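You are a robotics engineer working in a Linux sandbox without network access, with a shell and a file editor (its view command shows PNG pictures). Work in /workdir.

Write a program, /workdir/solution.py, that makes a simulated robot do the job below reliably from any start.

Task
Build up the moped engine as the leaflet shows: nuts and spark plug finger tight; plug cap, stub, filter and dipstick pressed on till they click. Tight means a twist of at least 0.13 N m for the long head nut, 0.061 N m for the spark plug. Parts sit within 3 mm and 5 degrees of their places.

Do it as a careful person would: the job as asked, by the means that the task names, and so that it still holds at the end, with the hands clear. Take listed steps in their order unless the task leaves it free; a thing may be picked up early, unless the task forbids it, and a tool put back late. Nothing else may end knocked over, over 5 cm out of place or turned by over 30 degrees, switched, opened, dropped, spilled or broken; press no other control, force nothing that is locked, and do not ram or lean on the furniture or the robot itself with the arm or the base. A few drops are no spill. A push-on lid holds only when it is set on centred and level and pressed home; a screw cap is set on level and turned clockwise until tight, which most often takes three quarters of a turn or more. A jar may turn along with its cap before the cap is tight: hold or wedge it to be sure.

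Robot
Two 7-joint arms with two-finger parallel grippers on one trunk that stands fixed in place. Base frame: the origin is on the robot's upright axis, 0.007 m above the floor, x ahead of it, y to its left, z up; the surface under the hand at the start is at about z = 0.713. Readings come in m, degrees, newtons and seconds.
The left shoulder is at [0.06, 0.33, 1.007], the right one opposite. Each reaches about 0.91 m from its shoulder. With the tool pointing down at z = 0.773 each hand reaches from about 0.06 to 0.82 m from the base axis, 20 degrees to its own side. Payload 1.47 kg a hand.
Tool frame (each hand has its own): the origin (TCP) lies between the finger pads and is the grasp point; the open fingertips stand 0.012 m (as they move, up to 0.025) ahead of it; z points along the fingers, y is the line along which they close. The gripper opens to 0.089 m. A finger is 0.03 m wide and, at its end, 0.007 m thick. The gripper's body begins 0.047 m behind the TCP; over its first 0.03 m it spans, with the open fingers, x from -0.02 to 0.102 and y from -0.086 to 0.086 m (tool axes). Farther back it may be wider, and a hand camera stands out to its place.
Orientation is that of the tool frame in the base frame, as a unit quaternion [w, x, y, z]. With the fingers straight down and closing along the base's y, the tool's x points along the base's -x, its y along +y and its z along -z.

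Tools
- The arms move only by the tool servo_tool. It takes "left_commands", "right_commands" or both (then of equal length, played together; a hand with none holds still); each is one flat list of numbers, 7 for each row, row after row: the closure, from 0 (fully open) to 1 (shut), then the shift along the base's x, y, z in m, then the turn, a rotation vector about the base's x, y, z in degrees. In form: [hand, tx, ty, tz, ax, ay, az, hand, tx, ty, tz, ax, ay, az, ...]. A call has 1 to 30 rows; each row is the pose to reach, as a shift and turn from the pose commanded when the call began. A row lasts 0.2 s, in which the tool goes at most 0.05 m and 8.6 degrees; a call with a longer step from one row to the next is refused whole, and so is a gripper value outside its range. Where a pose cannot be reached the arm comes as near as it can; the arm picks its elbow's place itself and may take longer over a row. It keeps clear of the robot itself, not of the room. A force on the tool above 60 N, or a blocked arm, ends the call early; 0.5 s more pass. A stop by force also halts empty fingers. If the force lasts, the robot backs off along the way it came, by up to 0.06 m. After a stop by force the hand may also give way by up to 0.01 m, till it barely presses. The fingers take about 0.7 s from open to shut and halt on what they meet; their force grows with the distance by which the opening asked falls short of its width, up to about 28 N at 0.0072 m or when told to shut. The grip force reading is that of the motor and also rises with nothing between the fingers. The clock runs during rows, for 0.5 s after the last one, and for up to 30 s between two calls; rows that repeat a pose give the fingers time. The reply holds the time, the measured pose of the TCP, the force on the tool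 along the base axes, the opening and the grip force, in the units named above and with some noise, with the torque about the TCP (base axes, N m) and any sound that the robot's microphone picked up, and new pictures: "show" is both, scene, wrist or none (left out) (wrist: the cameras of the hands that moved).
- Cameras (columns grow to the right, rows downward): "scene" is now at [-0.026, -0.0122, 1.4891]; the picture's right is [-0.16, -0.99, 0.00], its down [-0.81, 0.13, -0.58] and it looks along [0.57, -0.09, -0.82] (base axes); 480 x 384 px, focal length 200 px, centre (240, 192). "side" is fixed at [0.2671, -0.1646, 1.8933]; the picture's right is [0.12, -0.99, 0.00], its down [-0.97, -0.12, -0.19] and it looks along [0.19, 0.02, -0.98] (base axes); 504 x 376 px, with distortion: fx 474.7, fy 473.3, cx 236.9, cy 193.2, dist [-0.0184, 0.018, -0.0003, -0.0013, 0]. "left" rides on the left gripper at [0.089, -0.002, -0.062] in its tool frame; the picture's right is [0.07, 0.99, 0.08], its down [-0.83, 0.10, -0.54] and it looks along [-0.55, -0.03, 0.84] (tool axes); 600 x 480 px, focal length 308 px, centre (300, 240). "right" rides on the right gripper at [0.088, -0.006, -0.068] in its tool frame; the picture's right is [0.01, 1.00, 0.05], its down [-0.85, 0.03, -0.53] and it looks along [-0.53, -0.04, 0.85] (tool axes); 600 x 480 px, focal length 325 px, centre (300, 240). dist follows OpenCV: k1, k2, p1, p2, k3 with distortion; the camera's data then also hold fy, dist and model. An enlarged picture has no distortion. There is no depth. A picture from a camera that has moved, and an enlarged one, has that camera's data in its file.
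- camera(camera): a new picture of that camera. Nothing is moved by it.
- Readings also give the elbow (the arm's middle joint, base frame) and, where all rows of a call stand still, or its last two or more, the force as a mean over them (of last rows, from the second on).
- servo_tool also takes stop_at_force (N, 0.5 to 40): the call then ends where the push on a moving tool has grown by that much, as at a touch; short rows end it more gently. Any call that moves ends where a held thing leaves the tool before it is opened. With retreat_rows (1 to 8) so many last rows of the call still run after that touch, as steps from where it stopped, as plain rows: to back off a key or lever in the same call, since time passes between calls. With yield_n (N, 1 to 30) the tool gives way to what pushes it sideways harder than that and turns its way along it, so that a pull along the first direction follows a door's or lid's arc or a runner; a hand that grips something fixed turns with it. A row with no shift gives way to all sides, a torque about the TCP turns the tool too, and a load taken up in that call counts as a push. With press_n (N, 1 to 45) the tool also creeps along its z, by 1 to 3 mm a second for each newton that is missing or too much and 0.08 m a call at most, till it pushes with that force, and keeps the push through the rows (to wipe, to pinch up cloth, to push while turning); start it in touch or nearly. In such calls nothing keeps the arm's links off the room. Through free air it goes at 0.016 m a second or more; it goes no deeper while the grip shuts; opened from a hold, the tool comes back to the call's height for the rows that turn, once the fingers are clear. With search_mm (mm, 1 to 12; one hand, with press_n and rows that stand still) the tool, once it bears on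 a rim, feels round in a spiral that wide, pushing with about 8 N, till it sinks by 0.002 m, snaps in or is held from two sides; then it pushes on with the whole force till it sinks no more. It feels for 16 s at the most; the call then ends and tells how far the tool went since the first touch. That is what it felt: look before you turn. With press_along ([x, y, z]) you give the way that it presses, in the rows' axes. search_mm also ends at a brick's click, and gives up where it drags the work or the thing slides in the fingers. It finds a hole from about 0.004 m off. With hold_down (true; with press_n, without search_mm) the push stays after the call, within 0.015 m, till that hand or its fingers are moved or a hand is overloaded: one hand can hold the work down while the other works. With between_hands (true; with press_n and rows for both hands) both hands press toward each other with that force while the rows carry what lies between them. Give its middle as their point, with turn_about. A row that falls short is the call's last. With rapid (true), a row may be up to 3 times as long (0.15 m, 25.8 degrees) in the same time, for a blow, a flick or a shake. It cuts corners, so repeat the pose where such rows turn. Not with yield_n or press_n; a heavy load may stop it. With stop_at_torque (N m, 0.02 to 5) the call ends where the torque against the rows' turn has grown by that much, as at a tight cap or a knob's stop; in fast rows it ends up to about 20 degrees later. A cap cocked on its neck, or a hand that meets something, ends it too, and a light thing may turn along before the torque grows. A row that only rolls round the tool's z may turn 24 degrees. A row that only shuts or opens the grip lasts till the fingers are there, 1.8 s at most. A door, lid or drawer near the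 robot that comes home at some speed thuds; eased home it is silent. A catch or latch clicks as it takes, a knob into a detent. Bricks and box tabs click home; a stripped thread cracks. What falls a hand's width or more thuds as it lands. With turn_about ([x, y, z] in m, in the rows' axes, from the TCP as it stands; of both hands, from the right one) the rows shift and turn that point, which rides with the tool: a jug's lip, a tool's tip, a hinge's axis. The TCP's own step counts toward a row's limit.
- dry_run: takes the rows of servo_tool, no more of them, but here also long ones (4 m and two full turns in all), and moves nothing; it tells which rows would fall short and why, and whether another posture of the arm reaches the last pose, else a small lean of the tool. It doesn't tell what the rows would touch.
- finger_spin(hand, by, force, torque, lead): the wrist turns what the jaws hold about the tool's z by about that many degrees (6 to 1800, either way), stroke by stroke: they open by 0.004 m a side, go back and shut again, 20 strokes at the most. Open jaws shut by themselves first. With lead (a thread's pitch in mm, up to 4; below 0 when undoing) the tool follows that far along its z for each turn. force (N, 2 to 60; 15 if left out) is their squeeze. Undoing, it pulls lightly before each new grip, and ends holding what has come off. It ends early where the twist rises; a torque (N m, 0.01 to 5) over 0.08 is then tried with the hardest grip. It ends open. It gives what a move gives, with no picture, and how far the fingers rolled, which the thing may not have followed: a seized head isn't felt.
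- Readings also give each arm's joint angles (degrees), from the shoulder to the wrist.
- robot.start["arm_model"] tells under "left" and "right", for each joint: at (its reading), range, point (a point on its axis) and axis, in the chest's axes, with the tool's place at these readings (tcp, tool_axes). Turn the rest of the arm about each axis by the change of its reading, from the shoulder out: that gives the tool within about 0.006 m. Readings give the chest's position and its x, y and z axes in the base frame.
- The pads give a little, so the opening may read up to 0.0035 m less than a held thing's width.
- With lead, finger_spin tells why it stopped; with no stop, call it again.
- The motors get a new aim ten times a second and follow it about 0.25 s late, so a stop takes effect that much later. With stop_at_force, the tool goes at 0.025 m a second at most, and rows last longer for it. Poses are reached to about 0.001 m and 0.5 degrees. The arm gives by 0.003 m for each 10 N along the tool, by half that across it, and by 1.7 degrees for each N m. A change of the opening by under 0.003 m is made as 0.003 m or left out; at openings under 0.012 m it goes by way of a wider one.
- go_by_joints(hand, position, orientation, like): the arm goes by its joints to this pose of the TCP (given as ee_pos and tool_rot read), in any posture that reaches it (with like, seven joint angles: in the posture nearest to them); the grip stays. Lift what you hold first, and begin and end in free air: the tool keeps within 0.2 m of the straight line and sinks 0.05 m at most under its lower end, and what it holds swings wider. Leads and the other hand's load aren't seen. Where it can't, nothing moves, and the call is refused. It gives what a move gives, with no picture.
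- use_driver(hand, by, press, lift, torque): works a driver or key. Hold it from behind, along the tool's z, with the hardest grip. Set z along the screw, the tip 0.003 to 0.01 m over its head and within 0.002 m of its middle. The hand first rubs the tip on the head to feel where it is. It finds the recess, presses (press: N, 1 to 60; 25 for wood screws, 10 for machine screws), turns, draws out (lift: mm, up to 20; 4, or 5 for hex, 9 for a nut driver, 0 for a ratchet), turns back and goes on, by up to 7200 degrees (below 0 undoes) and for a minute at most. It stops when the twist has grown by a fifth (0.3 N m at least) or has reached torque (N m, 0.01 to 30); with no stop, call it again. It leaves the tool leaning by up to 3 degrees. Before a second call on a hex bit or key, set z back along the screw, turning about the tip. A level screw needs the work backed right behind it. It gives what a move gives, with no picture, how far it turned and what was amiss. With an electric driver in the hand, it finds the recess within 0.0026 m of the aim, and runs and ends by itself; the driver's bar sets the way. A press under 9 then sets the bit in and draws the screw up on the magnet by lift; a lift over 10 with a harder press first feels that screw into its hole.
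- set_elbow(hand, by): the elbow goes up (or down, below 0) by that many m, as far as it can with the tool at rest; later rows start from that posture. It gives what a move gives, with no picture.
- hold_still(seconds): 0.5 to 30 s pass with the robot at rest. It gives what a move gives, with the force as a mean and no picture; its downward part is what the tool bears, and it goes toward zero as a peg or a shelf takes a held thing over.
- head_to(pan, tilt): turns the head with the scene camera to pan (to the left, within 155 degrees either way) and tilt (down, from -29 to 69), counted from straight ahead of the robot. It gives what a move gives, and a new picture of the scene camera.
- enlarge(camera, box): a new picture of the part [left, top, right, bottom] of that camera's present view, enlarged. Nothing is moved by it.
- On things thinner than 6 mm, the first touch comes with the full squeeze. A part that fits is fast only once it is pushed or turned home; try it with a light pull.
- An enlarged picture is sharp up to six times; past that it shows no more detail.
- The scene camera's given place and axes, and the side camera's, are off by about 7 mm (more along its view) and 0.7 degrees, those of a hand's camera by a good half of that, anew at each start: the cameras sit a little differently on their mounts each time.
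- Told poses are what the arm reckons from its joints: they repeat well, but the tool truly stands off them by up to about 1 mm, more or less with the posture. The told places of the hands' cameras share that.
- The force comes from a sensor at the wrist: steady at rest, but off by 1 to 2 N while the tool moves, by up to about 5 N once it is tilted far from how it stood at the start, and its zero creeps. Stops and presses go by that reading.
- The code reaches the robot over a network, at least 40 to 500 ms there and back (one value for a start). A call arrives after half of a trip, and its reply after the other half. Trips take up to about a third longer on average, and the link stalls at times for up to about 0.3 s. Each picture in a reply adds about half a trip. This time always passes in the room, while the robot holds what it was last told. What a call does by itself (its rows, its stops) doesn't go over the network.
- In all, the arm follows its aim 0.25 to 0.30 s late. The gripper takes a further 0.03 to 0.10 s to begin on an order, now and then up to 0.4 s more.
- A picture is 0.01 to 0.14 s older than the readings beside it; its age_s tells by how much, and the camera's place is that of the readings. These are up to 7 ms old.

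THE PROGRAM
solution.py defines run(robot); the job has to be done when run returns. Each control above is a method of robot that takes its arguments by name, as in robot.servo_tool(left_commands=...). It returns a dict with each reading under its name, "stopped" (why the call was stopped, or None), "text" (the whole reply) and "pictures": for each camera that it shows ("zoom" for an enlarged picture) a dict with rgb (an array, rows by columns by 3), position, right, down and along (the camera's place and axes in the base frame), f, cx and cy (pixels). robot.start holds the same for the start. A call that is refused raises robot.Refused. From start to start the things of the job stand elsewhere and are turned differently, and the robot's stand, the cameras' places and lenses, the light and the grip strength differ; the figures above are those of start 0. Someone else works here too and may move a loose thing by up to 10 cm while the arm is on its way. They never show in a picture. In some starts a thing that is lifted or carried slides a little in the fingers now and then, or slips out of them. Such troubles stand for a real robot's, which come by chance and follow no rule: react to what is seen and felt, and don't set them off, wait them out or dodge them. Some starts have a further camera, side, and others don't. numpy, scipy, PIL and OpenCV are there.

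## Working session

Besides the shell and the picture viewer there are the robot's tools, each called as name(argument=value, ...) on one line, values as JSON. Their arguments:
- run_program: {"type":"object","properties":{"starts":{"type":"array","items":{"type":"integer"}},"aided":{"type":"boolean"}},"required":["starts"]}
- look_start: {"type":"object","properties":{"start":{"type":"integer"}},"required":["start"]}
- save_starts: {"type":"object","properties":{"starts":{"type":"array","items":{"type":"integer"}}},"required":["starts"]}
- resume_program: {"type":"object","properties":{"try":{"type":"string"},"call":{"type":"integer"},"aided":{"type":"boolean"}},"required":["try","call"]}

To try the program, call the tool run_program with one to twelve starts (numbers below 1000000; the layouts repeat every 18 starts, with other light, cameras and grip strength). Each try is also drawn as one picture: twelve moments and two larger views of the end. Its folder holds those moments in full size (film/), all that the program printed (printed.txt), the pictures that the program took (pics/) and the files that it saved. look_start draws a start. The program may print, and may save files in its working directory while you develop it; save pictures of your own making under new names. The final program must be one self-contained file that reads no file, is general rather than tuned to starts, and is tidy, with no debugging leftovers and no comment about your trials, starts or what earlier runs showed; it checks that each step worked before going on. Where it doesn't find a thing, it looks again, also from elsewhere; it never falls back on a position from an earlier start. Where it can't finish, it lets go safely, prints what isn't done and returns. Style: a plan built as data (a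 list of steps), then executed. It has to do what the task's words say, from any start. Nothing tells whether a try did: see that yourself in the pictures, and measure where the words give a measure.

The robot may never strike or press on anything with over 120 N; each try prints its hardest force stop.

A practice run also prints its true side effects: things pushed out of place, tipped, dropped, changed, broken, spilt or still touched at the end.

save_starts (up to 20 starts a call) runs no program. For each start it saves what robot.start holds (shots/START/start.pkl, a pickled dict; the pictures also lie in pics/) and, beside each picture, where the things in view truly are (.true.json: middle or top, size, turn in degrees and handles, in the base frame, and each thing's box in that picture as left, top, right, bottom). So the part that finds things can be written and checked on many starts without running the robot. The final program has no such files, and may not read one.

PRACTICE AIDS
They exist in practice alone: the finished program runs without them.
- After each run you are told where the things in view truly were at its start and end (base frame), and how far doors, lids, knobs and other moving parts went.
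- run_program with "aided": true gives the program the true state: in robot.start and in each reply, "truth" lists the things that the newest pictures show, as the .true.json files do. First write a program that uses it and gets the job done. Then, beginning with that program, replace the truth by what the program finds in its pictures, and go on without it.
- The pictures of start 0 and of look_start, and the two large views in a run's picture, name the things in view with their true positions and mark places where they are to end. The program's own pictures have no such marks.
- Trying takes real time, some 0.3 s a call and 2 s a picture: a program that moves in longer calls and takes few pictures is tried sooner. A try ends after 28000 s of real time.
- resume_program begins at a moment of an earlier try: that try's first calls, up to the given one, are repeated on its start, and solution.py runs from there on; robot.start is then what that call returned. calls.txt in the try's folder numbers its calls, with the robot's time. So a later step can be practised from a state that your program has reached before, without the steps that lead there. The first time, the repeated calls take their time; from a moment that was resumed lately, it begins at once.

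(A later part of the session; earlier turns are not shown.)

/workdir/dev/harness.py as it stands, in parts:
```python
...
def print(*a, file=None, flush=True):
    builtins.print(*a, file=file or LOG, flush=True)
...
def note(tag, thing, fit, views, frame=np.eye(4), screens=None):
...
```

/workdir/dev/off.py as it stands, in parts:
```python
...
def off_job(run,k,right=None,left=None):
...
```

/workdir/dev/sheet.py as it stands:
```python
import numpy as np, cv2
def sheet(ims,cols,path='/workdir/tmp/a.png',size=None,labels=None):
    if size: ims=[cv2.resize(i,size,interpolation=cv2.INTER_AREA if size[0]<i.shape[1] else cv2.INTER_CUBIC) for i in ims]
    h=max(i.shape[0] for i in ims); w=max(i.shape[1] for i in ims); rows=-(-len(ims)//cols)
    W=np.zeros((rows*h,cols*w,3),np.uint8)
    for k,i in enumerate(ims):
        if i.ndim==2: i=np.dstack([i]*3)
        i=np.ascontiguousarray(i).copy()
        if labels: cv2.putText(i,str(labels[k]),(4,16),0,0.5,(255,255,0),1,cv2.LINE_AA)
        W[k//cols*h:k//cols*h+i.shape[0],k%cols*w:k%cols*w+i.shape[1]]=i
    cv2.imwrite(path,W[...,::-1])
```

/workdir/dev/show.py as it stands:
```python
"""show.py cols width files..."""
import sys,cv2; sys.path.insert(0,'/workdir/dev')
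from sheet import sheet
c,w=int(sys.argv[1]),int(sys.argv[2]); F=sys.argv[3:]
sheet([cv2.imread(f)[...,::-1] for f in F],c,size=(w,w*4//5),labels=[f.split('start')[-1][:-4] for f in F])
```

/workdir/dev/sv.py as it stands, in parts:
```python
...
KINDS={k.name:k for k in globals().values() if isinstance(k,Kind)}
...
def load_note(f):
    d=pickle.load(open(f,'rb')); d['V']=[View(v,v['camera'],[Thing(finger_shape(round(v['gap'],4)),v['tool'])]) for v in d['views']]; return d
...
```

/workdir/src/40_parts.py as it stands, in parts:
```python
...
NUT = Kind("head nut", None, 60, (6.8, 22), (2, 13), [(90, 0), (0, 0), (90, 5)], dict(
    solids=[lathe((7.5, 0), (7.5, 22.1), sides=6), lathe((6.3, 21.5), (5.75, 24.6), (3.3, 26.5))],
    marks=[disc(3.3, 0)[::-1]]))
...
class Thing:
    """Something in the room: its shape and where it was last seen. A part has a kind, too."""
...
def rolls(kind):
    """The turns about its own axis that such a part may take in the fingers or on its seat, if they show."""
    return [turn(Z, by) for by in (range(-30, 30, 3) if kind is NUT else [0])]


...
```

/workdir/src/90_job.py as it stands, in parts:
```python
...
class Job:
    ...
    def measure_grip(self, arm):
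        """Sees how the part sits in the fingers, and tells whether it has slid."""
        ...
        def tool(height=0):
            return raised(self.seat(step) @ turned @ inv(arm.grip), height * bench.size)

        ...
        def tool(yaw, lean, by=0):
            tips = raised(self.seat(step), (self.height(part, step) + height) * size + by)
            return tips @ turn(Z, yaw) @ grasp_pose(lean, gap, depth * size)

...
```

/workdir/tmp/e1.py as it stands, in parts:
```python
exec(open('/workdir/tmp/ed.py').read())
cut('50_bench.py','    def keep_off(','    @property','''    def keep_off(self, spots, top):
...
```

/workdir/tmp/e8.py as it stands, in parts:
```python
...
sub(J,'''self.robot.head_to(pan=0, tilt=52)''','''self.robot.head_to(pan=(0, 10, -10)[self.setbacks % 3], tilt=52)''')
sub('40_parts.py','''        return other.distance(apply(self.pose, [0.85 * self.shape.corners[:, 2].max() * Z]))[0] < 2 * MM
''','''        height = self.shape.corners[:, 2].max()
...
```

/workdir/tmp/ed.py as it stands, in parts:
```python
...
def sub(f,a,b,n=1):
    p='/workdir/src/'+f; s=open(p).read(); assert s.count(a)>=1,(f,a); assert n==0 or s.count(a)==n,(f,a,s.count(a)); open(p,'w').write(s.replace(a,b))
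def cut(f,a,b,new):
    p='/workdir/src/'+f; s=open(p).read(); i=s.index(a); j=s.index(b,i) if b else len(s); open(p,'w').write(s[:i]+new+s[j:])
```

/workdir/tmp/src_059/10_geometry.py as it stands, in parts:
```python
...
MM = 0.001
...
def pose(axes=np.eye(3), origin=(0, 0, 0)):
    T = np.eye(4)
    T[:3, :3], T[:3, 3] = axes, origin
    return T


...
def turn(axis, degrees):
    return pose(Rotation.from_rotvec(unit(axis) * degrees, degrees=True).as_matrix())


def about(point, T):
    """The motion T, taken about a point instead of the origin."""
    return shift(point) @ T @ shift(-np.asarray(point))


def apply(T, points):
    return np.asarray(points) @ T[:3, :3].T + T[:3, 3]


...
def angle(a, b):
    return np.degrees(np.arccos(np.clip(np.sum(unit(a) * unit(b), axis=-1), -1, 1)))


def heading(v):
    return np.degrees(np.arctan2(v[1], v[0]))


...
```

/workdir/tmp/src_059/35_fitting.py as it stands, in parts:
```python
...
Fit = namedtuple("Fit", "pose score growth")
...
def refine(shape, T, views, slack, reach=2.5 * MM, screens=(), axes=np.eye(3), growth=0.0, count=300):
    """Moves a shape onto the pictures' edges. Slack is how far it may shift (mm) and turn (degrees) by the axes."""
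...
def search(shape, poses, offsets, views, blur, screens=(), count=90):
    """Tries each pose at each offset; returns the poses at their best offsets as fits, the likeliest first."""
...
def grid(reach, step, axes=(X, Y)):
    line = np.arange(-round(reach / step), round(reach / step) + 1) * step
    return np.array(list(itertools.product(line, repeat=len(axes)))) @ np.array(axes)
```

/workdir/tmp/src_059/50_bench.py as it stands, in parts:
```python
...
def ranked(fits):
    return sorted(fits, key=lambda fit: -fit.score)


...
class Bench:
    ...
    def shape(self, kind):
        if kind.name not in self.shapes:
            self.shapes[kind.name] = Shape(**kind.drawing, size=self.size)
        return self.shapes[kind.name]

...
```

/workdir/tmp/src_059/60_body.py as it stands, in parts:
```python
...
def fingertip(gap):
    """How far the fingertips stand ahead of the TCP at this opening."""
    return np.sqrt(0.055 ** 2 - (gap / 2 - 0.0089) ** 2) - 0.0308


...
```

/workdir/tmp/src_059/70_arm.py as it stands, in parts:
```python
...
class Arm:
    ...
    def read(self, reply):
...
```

```bash
cd /workdir && python dev/show.py 3 560 runs/054_start123/n0404*grip.jpg runs/054_start123/n0409*grip.jpg runs/054_start128/n0461*grip.jpg runs/054_start126/n0518*grip.jpg runs/054_start126/n0523*grip.jpg runs/054_start121/n0365*grip.jpg; grep -n "def measure_grip" -A22 src/90_job.py; grep -h "_grip 0\.[0-4]" runs/05[3-7]*/log.txt | wc -l;  grep -h "_grip " runs/05[3-7]*/log.txt | wc -l
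```

```text
300:    def measure_grip(self, arm):
301-        """Sees how the part sits in the fingers, and tells whether it has slid."""
302-        part, axes = arm.held, arm.tool[:3, :3]
303-        view = arm.look(part.middle + grid(*[0.7 * part.shape.radius + 5 * MM] * 2, (X, Y, Z)))
304-        screens, pads = self.bench.fixtures, apply(arm.tool, (fingertip(arm.gap) - 5 * MM) * Z)
305-
306-        def fit_within(tilts, reach):
307-            poses = [about(pads, turn(axes[:, 1], by)) @ part.pose @ roll for by in tilts for roll in rolls(part.kind)]
308-            rough = search(part.shape, poses, grid(reach, 0.8 * MM, axes.T[::2]), [view], 0.4 * MM, screens, 200)[0]
309-            return refine(part.shape, rough.pose, [view], (1, 0.3, 1, 1, 3, 1), 1.5 * MM, screens, axes)
310-
311-        fits = [fit_within([0], 0), fit_within([0], 4 * MM), fit_within(range(-21, 22, 3), 10 * MM)]
312-        fit = fits[np.argmax([fit.score - doubt for fit, doubt in zip(fits, (0, 0.03, 0.07))])]
313-        note("grip", part, fit, [view], arm.tool)  #D
314-        if fit.score < 0.35:
315-            return False
316-        moved = norm(apply(fit.pose - part.pose, part.shape.corners), axis=1).max()
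317-        arm.grip, part.pose = inv(arm.tool) @ fit.pose, fit.pose
318-        return moved > 2.5 * MM
319-
320-    def put_down(self, arm, places):
321-        """Sets the held part down at the easiest of the places."""
322-        part = arm.held
19
664
```

View /workdir/tmp/a.png

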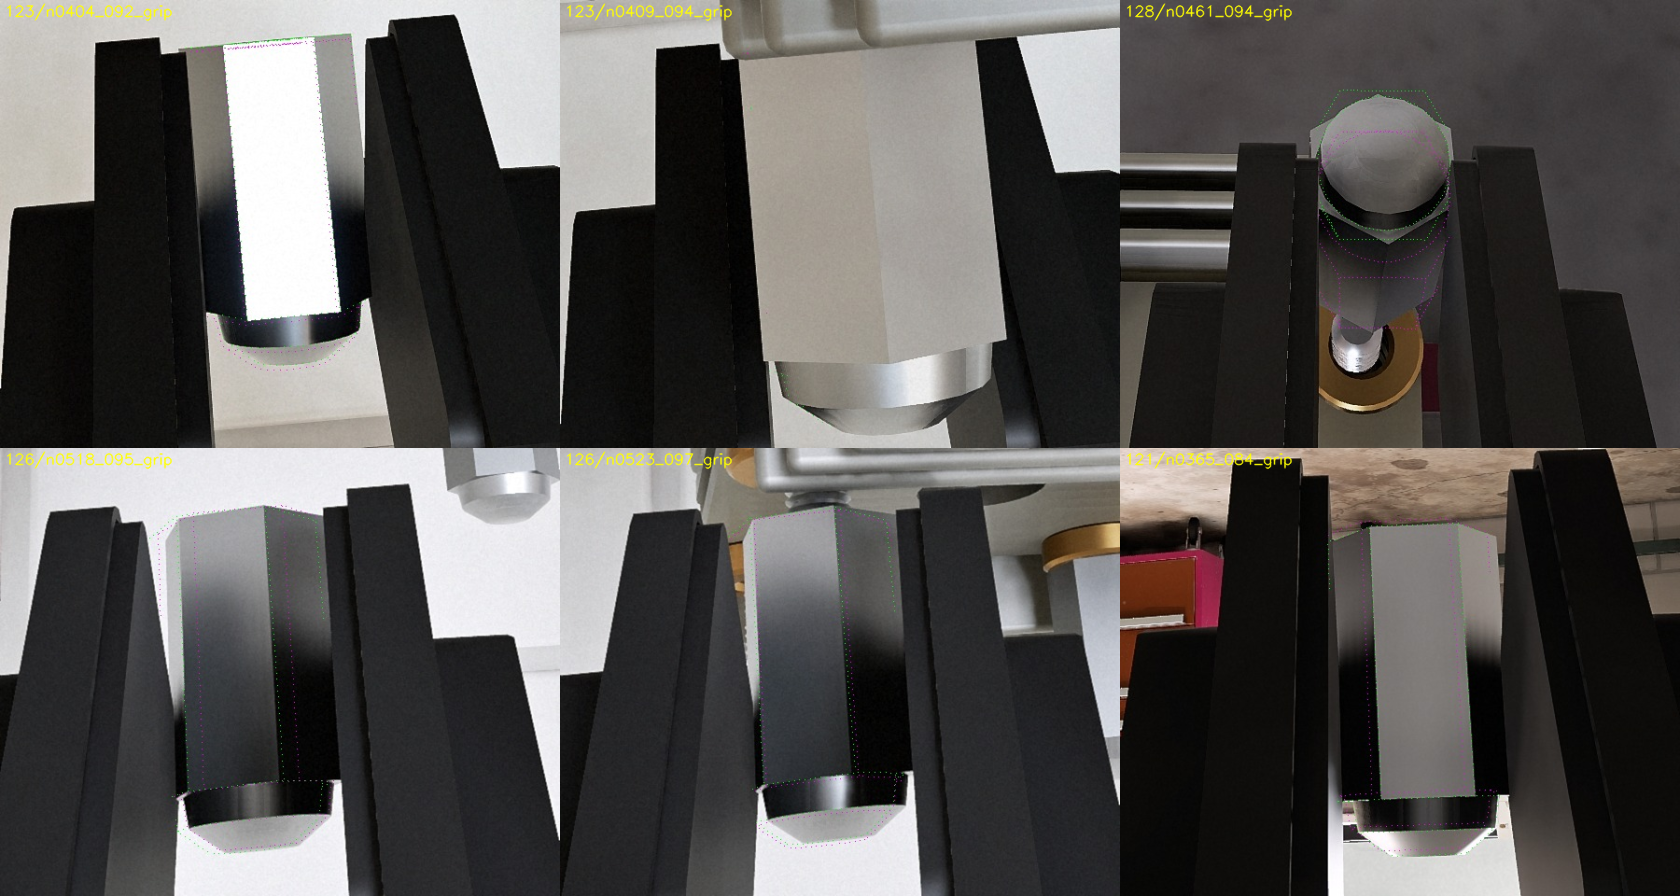

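```bash
cd /workdir && F=""; for l in runs/05[0-7]*/log.txt; do for n in $(grep -o "n[0-9_]*_grip 0\.[0-4][0-9]" $l | tr ' ' ':'); do echo -n "$(dirname $l | cut -c6-)/$n  "; F="$F $(dirname $l)/${n%:*}.jpg"; done; done; python dev/show.py 6 320 $F
```

```text
050_start19/n0223_032_grip:0.41  050_start19/n0471_077_grip:0.33  050_start19/n0915_173_grip:0.45  050_start19/n0992_188_grip:0.48  050_start19/n1042_200_grip:0.49  050_start19/n1095_210_grip:0.47  050_start19/n1097_211_grip:0.47  050_start19/n1235_237_grip:0.20  050_start19/n1239_238_grip:0.18  050_start21/n0231_029_grip:0.28  050_start25/n0761_139_grip:0.00  050_start25/n1119_180_grip:0.49  050_start26/n0475_084_grip:0.44  050_start26/n0494_088_grip:0.28  050_start26/n0497_089_grip:0.49  050_start26/n0532_096_grip:0.32  050_start26/n0535_097_grip:0.41  050_start26/n1501_279_grip:0.48  054_start121/n0530_121_grip:0.46  054_start121/n0533_122_grip:0.47  054_start123/n0409_094_grip:0.16  054_start125/n0631_130_grip:0.49  054_start125/n0753_161_grip:0.44  054_start126/n0518_095_grip:0.37  054_start126/n0523_097_grip:0.33  054_start128/n0461_094_grip:0.39  054_start128/n0669_137_grip:0.49  054_start129/n0358_080_grip:0.11  054_start129/n0361_081_grip:0.13  057_start200/n0858_146_grip:0.42  057_start200/n1184_206_grip:0.47  057_start202/n1449_182_grip:0.47  057_start202/n1475_188_grip:0.48  057_start205/n1330_227_grip:0.49  057_start211/n0821_128_grip:0.09  057_start211/n0824_129_grip:0.02  057_start213/n0414_074_grip:0.41  
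```

View /workdir/tmp/a.png

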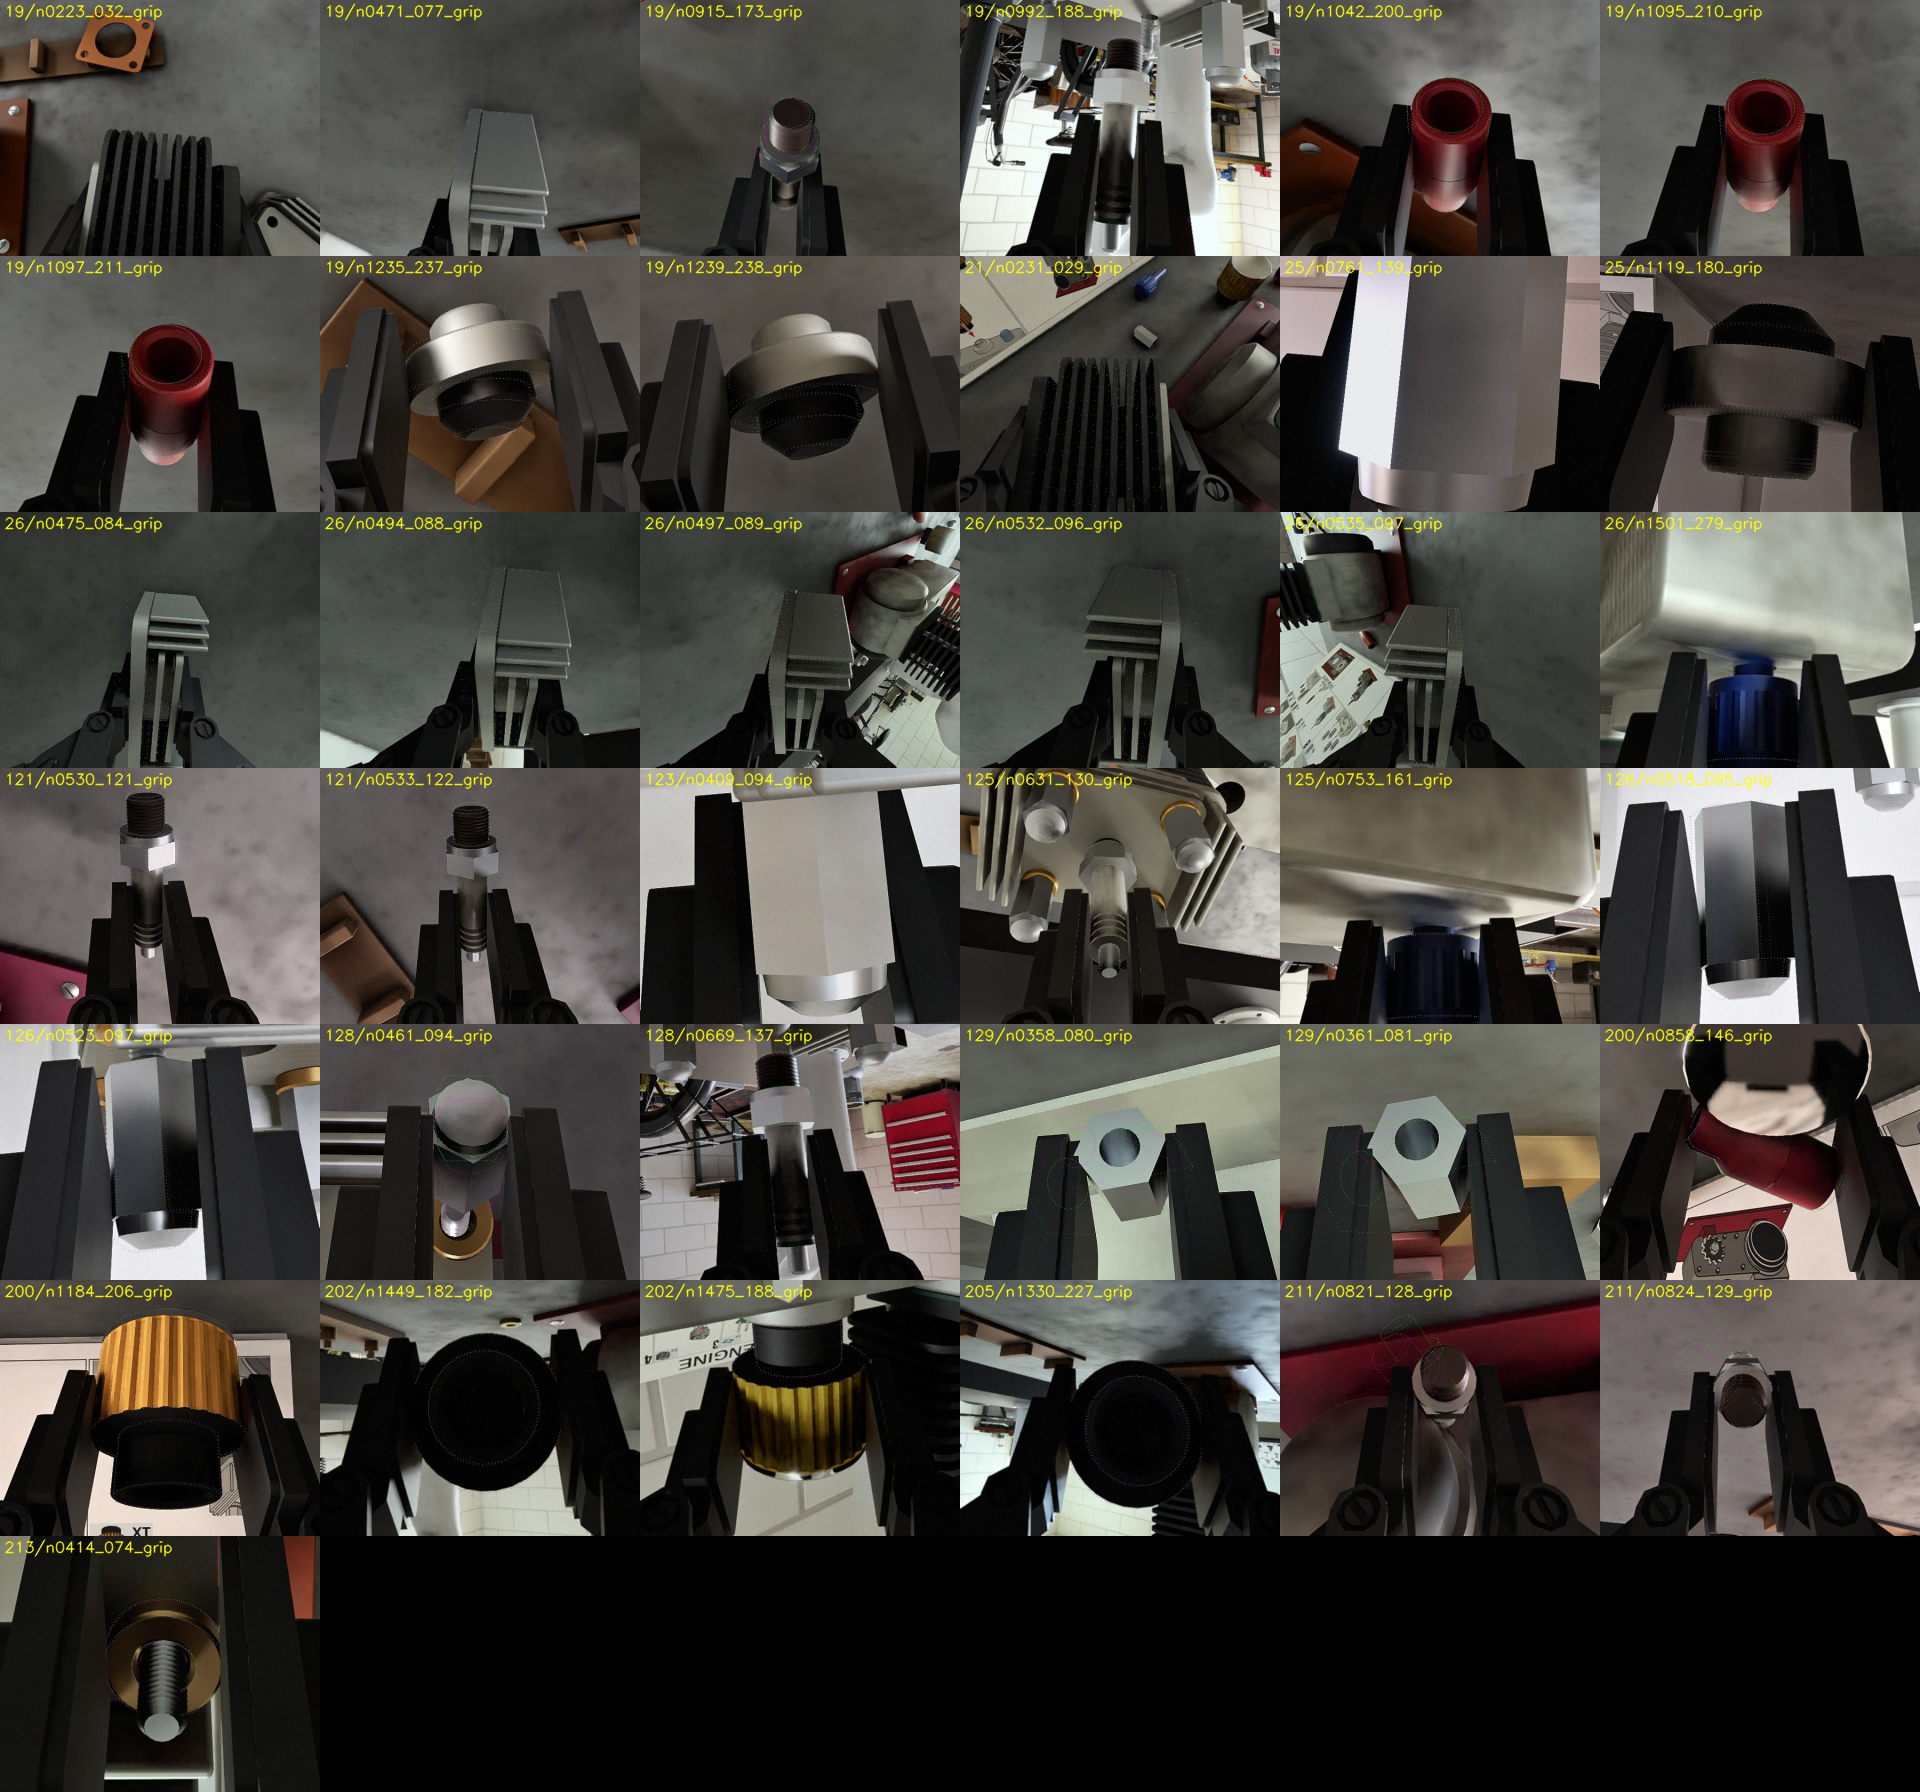

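```bash
cd /workdir && python - <<'E'
exec(open('/workdir/tmp/ed.py').read())
sub('40_parts.py',"range(-30, 30, 3) if kind is NUT","range(-30, 30, 5) if kind is NUT")
cut('90_job.py',"        screens, pads = self.bench.fixtures","        fits = [fit_within([0], 0)","""        screens, pads = self.bench.fixtures, apply(arm.tool, (fingertip(arm.gap) - 5 * MM) * Z)
        rolled = [part.pose @ roll for roll in rolls(part.kind)]

        def fit_within(tilts, reach):
            poses = [about(pads, turn(axes[:, 1], by)) @ T for by in tilts for T in rolled]
            offsets = grid(reach, 0.8 * MM, axes.T[::2])[:, None] + grid(0.8 * MM, 0.4 * MM, [axes[:, 1]])
            rough = search(part.shape, poses, offsets.reshape(-1, 3), [view], 0.4 * MM, screens, 200)
            return ranked(refine(part.shape, fit.pose, [view], (1, 0.3, 1, 1, 3, 1), 1.5 * MM, screens, axes)
                          for fit in rough[:3])[0]

""")
sub('90_job.py',"        moved = norm(apply(fit.pose - part.pose, part.shape.corners), axis=1).max()\n","        moved = min(norm(apply(fit.pose - T, part.shape.corners), axis=1).max() for T in rolled)\n")
E
cat > dev/t_grip.py <<'E'
exec(open('/workdir/dev/sv.py').read())
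got=[]; note=lambda tag,part,fit,*a,**k: got.append(fit); N=0; S=[]; t0=time.time()
for run in sys.argv[1:]:
    job=off_job(run,0); b=job.bench
    for f in sorted(glob.glob(f'/workdir/runs/{run}/n*grip.pkl')):
        d=load_note(f); kind=KINDS[d['kind']]; P=d['pose']; a=job.arms[0]
        b.engine.pose=d['engine']; b.mounted=[Thing(b.shape(KINDS[n]),T) for n,T in d['mounted']]
        a.tool=d['frame']; a.gap=d['views'][0]['gap']; a.held=Thing(b.shape(kind),P,kind); a.look=lambda p: d['V'][0]; axes=a.tool[:3,:3]
        slid=job.measure_grip(a); fit=got[-1]; old=Fit(*d['fit']); S.append((old.score,fit.score))
        def s(f): return f"{f.score:.2f} {((f.pose-P)[:3,3]@axes/MM).round(1)} t{angle(f.pose[:3,2],P[:3,2]):.0f} r{heading((inv(P)@f.pose)[:,0]):.0f}"
        if abs(old.score-fit.score)>.07 or norm((old.pose-fit.pose)[:3,3])>.7*MM or slid: print(run[-3:],os.path.basename(f)[:5],kind.name.split()[-1],'old',s(old),'| new',s(fit),'SLID'*int(slid),flush=True)
print(len(S),np.mean(S,0),(time.time()-t0)/len(S))
E
export OMP_NUM_THREADS=1; (python dev/t_grip.py 054_start121 054_start122 054_start123 054_start125 > tmp/o1.txt & python dev/t_grip.py 054_start126 054_start127 054_start128 054_start130 > tmp/o2.txt; wait); cat tmp/o1.txt tmp/o2.txt | tr -s ' '
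```

```text
121 n0502 nut old 0.64 [-0.5 0.4 0.4] t1 r2 | new 0.77 [ 0.3 0.5 -0.2] t1 r4 
121 n0553 plug old 0.67 [-2. 0.1 1.9] t3 r0 | new 0.67 [-2.2 0.1 1.9] t4 r-0 SLID
121 n0558 plug old 0.85 [ 1.5 0. -1. ] t3 r-0 | new 0.85 [ 1.5 0. -1. ] t3 r-0 SLID
121 n0561 plug old 0.72 [-2.6 0.3 1.8] t0 r-0 | new 0.72 [-2.6 0.3 1.8] t0 r-0 SLID
122 n0418 nut old 0.70 [ 0.6 -0.2 -0.3] t0 r1 | new 0.49 [ 0.5 -0.4 -0.4] t1 r21 
122 n0573 stub old 0.80 [ 3.1 -0.1 -4.4] t0 r-0 | new 0.80 [ 3.1 -0.1 -4.4] t0 r-0 SLID
122 n0616 dipstick old 0.73 [ 1.1 -0. -2.6] t0 r-0 | new 0.73 [ 1.1 -0. -2.6] t0 r-0 SLID
123 n0185 head old 0.72 [ 0.3 0.3 -0.3] t1 r0 | new 0.65 [ 0.5 0.4 -0.3] t0 r0 
123 n0370 nut old 0.61 [-0.1 -0.2 -0.6] t2 r3 | new 0.71 [-0.3 0.4 -0.5] t2 r8 
123 n0409 nut old 0.16 [-3.4 -0.1 -3.4] t0 r0 | new 0.19 [-10. -1.4 -2. ] t4 r20 
125 n0290 washer old 0.81 [-0.1 0.1 -0. ] t0 r0 | new 0.86 [-1.8 0.2 1.3] t1 r0 
125 n0349 nut old 0.67 [-0. 0. 0.2] t0 r2 | new 0.76 [-0.1 0.3 0.2] t0 r5 
125 n0457 nut old 0.55 [-1. 0.6 0.8] t2 r-6 | new 0.72 [-1. 0.1 0.7] t2 r-9 
125 n0565 nut old 0.80 [ 0.7 -0.1 -0.7] t1 r-7 | new 0.90 [ 0.8 -0.2 -0.8] t0 r-9 
125 n0748 dipstick old 0.63 [0.1 0.3 2.9] t3 r0 | new 0.69 [0.1 0.3 2. ] t0 r0 
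166 [0.746 0.751] 0.4294201178723071
126 n0518 nut old 0.37 [-0.4 -1.1 0.1] t2 r3 | new 0.80 [-0.3 0.1 0. ] t2 r14 
126 n0523 nut old 0.33 [ 0. -0.2 0.4] t1 r2 | new 0.74 [0.3 1.1 0.2] t0 r12 
127 n0501 plug old 0.59 [-1.9 0.2 3.3] t1 r-0 | new 0.56 [-0.1 -0.1 0.7] t0 r0 
127 n0527 plug old 0.68 [-9.8 -0.8 7.5] t4 r-0 | new 0.74 [-0.9 -0.3 1.2] t3 r-0 
127 n0530 plug old 0.66 [ 8.7 -0. -6.3] t1 r0 | new 0.68 [ 8.7 -0. -6.3] t1 r0 SLID
128 n0148 gasket old 0.66 [ 2.5 -0. -2.6] t15 r-0 | new 0.66 [ 2.5 -0. -2.6] t15 r-0 SLID
128 n0181 barrel old 0.84 [4.6 0.1 2.3] t3 r0 | new 0.84 [4.6 0.1 2.3] t3 r0 SLID
128 n0372 nut old 0.57 [-0. -0.9 -0.1] t1 r4 | new 0.80 [ 0.1 -0.1 -0.1] t0 r11 
128 n0377 nut old 0.69 [-0.1 0.2 -0.4] t0 r3 | new 0.81 [ 0. 0.8 -0.4] t1 r8 
128 n0461 nut old 0.39 [ 5.5 -0.2 7.1] t14 r0 | new 0.81 [-1.9 -0.8 1.9] t10 r-27 SLID
128 n0580 nut old 0.75 [-0.3 0.4 -0.2] t1 r-3 | new 0.82 [-0.3 0. -0.2] t1 r-6 
128 n0674 plug old 0.70 [-6.8 0.2 5.3] t2 r-0 | new 0.66 [-7.5 0.2 5.7] t2 r0 SLID
128 n0677 plug old 0.58 [ 5.2 0.4 -3.7] t1 r0 | new 0.53 [ 5.2 0.2 -3.7] t0 r0 SLID
130 n0111 barrel old 0.76 [-0.3 -0.2 -2.9] t0 r0 | new 0.77 [-0.3 -0.2 -2.9] t0 r-0 SLID
130 n0307 nut old 0.87 [0.3 0.2 0.1] t1 r-0 | new 0.80 [-9.8 0.1 7.9] t2 r-4 SLID
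130 n0538 plug old 0.67 [-0.7 -0.1 0.6] t1 r-0 | new 0.60 [-0.7 -0.1 0.5] t1 r0 
130 n0660 dipstick old 0.70 [ 1.3 -0.5 -0.4] t2 r-0 | new 0.70 [ 1.3 -0.5 -0.4] t2 r-0 SLID
153 [0.7361 0.7477] 0.41763928668950895
```

```bash
cd /workdir && python - <<'E'
exec(open('/workdir/tmp/ed.py').read())
cut('90_job.py',"        rolled = [part.pose @ roll","    def put_down","""        rolled, guesses = [part.pose @ roll for roll in rolls(part.kind)], [part.pose]

        def slid(fit):
            return min(norm(apply(fit.pose - T, part.shape.corners), axis=1).max() for T in rolled) / MM

        for tilts, reach in (([0], 0), ([0], 4 * MM), (range(-21, 22, 3), 4 * MM), (range(-21, 22, 3), 10 * MM)):
            poses = [about(pads, turn(axes[:, 1], by)) @ T for by in tilts for T in rolled]
            offsets = grid(reach, 0.8 * MM, axes.T[::2])[:, None] + grid(0.8 * MM, 0.4 * MM, [axes[:, 1]])
            rough = search(part.shape, poses, offsets.reshape(-1, 3), [view], 0.4 * MM, screens, 200)
            guesses += [fit.pose for fit in rough[:3]]
        fits = [refine(part.shape, T, [view], (1, 0.3, 1, 1, 3, 1), 1.5 * MM, screens, axes) for T in guesses]
        fit = max(fits, key=lambda fit: fit.score - 0.018 * slid(fit))
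        note("grip", part, fit, [view], arm.tool)  #D
        if fit.score < 0.35 + 0.01 * slid(fit):
            return False
        arm.grip, part.pose = inv(arm.tool) @ fit.pose, fit.pose
        return slid(fit) > 2.5

""")
E
export OMP_NUM_THREADS=1; (python dev/t_grip.py 054_start121 054_start122 054_start123 054_start125 054_start129 057_start200 057_start202 057_start205 > tmp/o1.txt & python dev/t_grip.py 054_start126 054_start127 054_start128 054_start130 057_start209 057_start211 057_start213 > tmp/o2.txt; wait); cat tmp/o1.txt tmp/o2.txt | tr -s ' '
```

```text
121 n0272 washer old 0.61 [-0.2 0.1 -0.4] t0 r0 | new 0.63 [-1.1 0.1 0.4] t0 r0 
121 n0502 nut old 0.64 [-0.5 0.4 0.4] t1 r2 | new 0.77 [ 0.3 0.5 -0.2] t1 r4 
121 n0553 plug old 0.67 [-2. 0.1 1.9] t3 r0 | new 0.68 [-2.3 0.1 1.9] t4 r-0 SLID
121 n0558 plug old 0.85 [ 1.5 0. -1. ] t3 r-0 | new 0.85 [ 1.5 0. -1. ] t3 r-0 SLID
121 n0561 plug old 0.72 [-2.6 0.3 1.8] t0 r-0 | new 0.72 [-2.6 0.3 1.8] t0 r-0 SLID
121 n0601 cap old 0.70 [-1.3 0.1 1.4] t2 r-0 | new 0.81 [-0.2 0. -0.1] t0 r-0 
122 n0194 washer old 0.73 [-0.2 0.3 0.1] t0 r-0 | new 0.75 [-0.9 0.3 0.6] t1 r-0 
122 n0241 washer old 0.73 [-0.4 0.1 0.3] t0 r-0 | new 0.78 [-2. 0.3 1.9] t1 r0 SLID
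122 n0505 plug old 0.68 [-1.6 -0.2 1.6] t4 r-0 | new 0.70 [-1.8 -0.2 1.6] t5 r-0 SLID
122 n0573 stub old 0.80 [ 3.1 -0.1 -4.4] t0 r-0 | new 0.80 [ 3. -0.1 -4.4] t0 r-0 SLID
122 n0616 dipstick old 0.73 [ 1.1 -0. -2.6] t0 r-0 | new 0.73 [ 1.1 -0. -2.6] t0 r-0 SLID
123 n0185 head old 0.72 [ 0.3 0.3 -0.3] t1 r0 | new 0.65 [ 0.6 0.4 -0.4] t0 r0 
123 n0218 washer old 0.71 [-1.1 0.3 -0.2] t3 r0 | new 0.70 [-0.5 0.2 -0.8] t3 r0 
123 n0370 nut old 0.61 [-0.1 -0.2 -0.6] t2 r3 | new 0.71 [-0.4 0.4 -0.4] t2 r8 
123 n0409 nut old 0.16 [-3.4 -0.1 -3.4] t0 r0 | new 0.22 [-1. -0.8 -4.4] t2 r20 
125 n0267 washer old 0.78 [-0.6 0.1 0.3] t0 r0 | new 0.80 [-1.4 0.1 0.9] t0 r0 
125 n0290 washer old 0.81 [-0.1 0.1 -0. ] t0 r0 | new 0.86 [-1.8 0.2 1.3] t1 r0 
125 n0349 nut old 0.67 [-0. 0. 0.2] t0 r2 | new 0.76 [-0.1 0.3 0.2] t0 r5 
125 n0457 nut old 0.55 [-1. 0.6 0.8] t2 r-6 | new 0.72 [-1.1 0.1 0.8] t2 r-9 
125 n0565 nut old 0.80 [ 0.7 -0.1 -0.7] t1 r-7 | new 0.90 [ 0.7 -0.2 -0.7] t0 r-9 
125 n0748 dipstick old 0.63 [0.1 0.3 2.9] t3 r0 | new 0.69 [0.1 0.3 2. ] t0 r0 
129 n0259 washer old 0.78 [-0. 0.2 -0.2] t3 r0 | new 0.79 [-0.6 0.2 0.3] t2 r0 
129 n0358 nut old 0.11 [ 6.7 0.1 -15.6] t19 r12 | new 0.05 [ 0.4 0.8 -0.2] t0 r25 
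129 n0361 nut old 0.13 [ 6.7 -0.2 -15.5] t18 r12 | new 0.03 [ 0.2 0.5 -0.2] t1 r25 
200 n0858 cap old 0.42 [-0.1 -1.2 -0.7] t1 r-0 | new 0.59 [-1.9 -1.7 0.9] t1 r1 SLID
202 n0733 plug old 0.71 [-0.2 0.7 2.3] t1 r-0 | new 0.73 [-0.4 0.7 2.6] t1 r-0 SLID
205 n0236 washer old 0.88 [-2.8 0.2 3.5] t6 r-0 | new 0.87 [-1.9 0.2 2.6] t7 r-0 SLID
205 n0630 plug old 0.50 [-1.5 -0. 3. ] t1 r0 | new 0.50 [-1.5 -0. 3. ] t1 r0 SLID
205 n0687 plug old 0.54 [-1.8 -0.2 1.9] t4 r0 | new 0.59 [-2.4 -0.3 2.3] t6 r0 SLID
205 n0866 stub old 0.78 [-1. 0.2 4.5] t3 r0 | new 0.78 [-1. 0.2 4.6] t3 r0 SLID
205 n0957 dipstick old 0.62 [ 1. -0.1 2.6] t2 r-0 | new 0.62 [ 0.9 -0.3 2.9] t3 r0 SLID
205 n0982 dipstick old 0.71 [-5.2 -0.2 2.2] t3 r-0 | new 0.71 [-5.2 -0.2 2.2] t3 r-0 SLID
205 n1356 filter old 0.91 [0.4 0.4 3.9] t5 r0 | new 0.88 [-0.1 0.5 2. ] t3 r0 
205 n1364 filter old 0.90 [1.8 0.2 2.9] t4 r0 | new 0.90 [1.7 0.1 2.5] t4 r0 SLID
330 [0.7467 0.753 ] 0.5688820947300304
126 n0518 nut old 0.37 [-0.4 -1.1 0.1] t2 r3 | new 0.80 [-0.3 0.1 0. ] t2 r14 
126 n0523 nut old 0.33 [ 0. -0.2 0.4] t1 r2 | new 0.74 [0.3 1.1 0.2] t0 r12 
127 n0501 plug old 0.59 [-1.9 0.2 3.3] t1 r-0 | new 0.56 [-0.1 -0.1 0.7] t0 r0 
127 n0527 plug old 0.68 [-9.8 -0.8 7.5] t4 r-0 | new 0.77 [-0.9 -0.3 1.2] t2 r-0 
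127 n0530 plug old 0.66 [ 8.7 -0. -6.3] t1 r0 | new 0.68 [ 8.7 -0. -6.3] t1 r0 SLID
128 n0148 gasket old 0.66 [ 2.5 -0. -2.6] t15 r-0 | new 0.65 [ 2.1 -0. -2.1] t15 r0 SLID
128 n0181 barrel old 0.84 [4.6 0.1 2.3] t3 r0 | new 0.84 [4.6 0.1 2.3] t3 r0 SLID
128 n0272 washer old 0.68 [ 0.7 0.2 -0.5] t3 r-0 | new 0.67 [-0.1 0.2 0.1] t2 r0 
128 n0372 nut old 0.57 [-0. -0.9 -0.1] t1 r4 | new 0.80 [ 0.1 -0.1 -0.1] t0 r11 
128 n0377 nut old 0.69 [-0.1 0.2 -0.4] t0 r3 | new 0.81 [ 0. 0.8 -0.4] t1 r8 
128 n0461 nut old 0.39 [ 5.5 -0.2 7.1] t14 r0 | new 0.81 [-1.9 -0.8 1.9] t10 r-27 SLID
128 n0580 nut old 0.75 [-0.3 0.4 -0.2] t1 r-3 | new 0.82 [-0.3 -0. -0.2] t0 r-6 
128 n0674 plug old 0.70 [-6.8 0.2 5.3] t2 r-0 | new 0.60 [ 2.1 -1. -1.2] t2 r0 SLID
128 n0677 plug old 0.58 [ 5.2 0.4 -3.7] t1 r0 | new 0.53 [ 5.2 0.2 -3.7] t0 r0 SLID
130 n0111 barrel old 0.76 [-0.3 -0.2 -2.9] t0 r0 | new 0.77 [-0.3 -0.2 -2.9] t0 r-0 SLID
130 n0533 plug old 0.63 [-0.1 -0.2 1.3] t3 r0 | new 0.65 [-0.2 -0.2 1.4] t4 r0 SLID
130 n0538 plug old 0.67 [-0.7 -0.1 0.6] t1 r-0 | new 0.60 [-0.7 -0.1 0.5] t1 r0 
130 n0660 dipstick old 0.70 [ 1.3 -0.5 -0.4] t2 r-0 | new 0.70 [ 1.3 -0.5 -0.4] t2 r-0 SLID
209 n0212 head old 0.74 [-0.2 -0.5 0.6] t0 r-0 | new 0.64 [-0.2 -0.6 0.4] t0 r0 
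209 n1032 filter old 0.74 [-2.8 -0.2 2. ] t4 r-0 | new 0.74 [-2.8 -0.2 2. ] t4 r-0 SLID
211 n0067 gasket old 0.84 [ 0.5 -0.1 2.6] t1 r0 | new 0.84 [ 0.5 -0.1 2.6] t1 r0 SLID
211 n0166 head old 0.67 [-0.8 -0.4 7.2] t1 r-0 | new 0.68 [-0.8 -0.5 7.2] t1 r-0 SLID
211 n0761 nut old 0.62 [-0.4 0.7 0.1] t2 r-4 | new 0.85 [-0.4 0. 0.1] t1 r-10 
211 n0766 nut old 0.62 [ 0. -0. 0.] t0 r-4 | new 0.82 [-0.1 -0.6 0.2] t0 r-9 
211 n0821 plug old 0.09 [-4.9 0.1 19.7] t18 r-11 | new -0.02 [ 0.7 -0.1 -0.7] t1 r1 
211 n0824 plug old 0.02 [-1.9 -0.1 4.3] t0 r-0 | new -0.03 [-0.1 -0.1 0.1] t1 r0 
211 n0851 plug old 0.52 [-0.5 0.1 0.7] t1 r0 | new 0.58 [ 0.8 -0. -0.6] t1 r0 
211 n1219 filter old 0.59 [-0. 0.2 3. ] t3 r-0 | new 0.59 [-0. 0.3 3. ] t3 r-0 SLID
213 n1117 stub old 0.70 [ 1.2 -0.2 -2.2] t3 r0 | new 0.71 [ 1.1 -0.2 -2.2] t3 r0 SLID
213 n1249 dipstick old 0.61 [-0.6 -0.3 2.2] t1 r0 | new 0.62 [-0.6 0.2 2.8] t1 r0 SLID
273 [0.7441 0.7541] 0.5741049352582994
```

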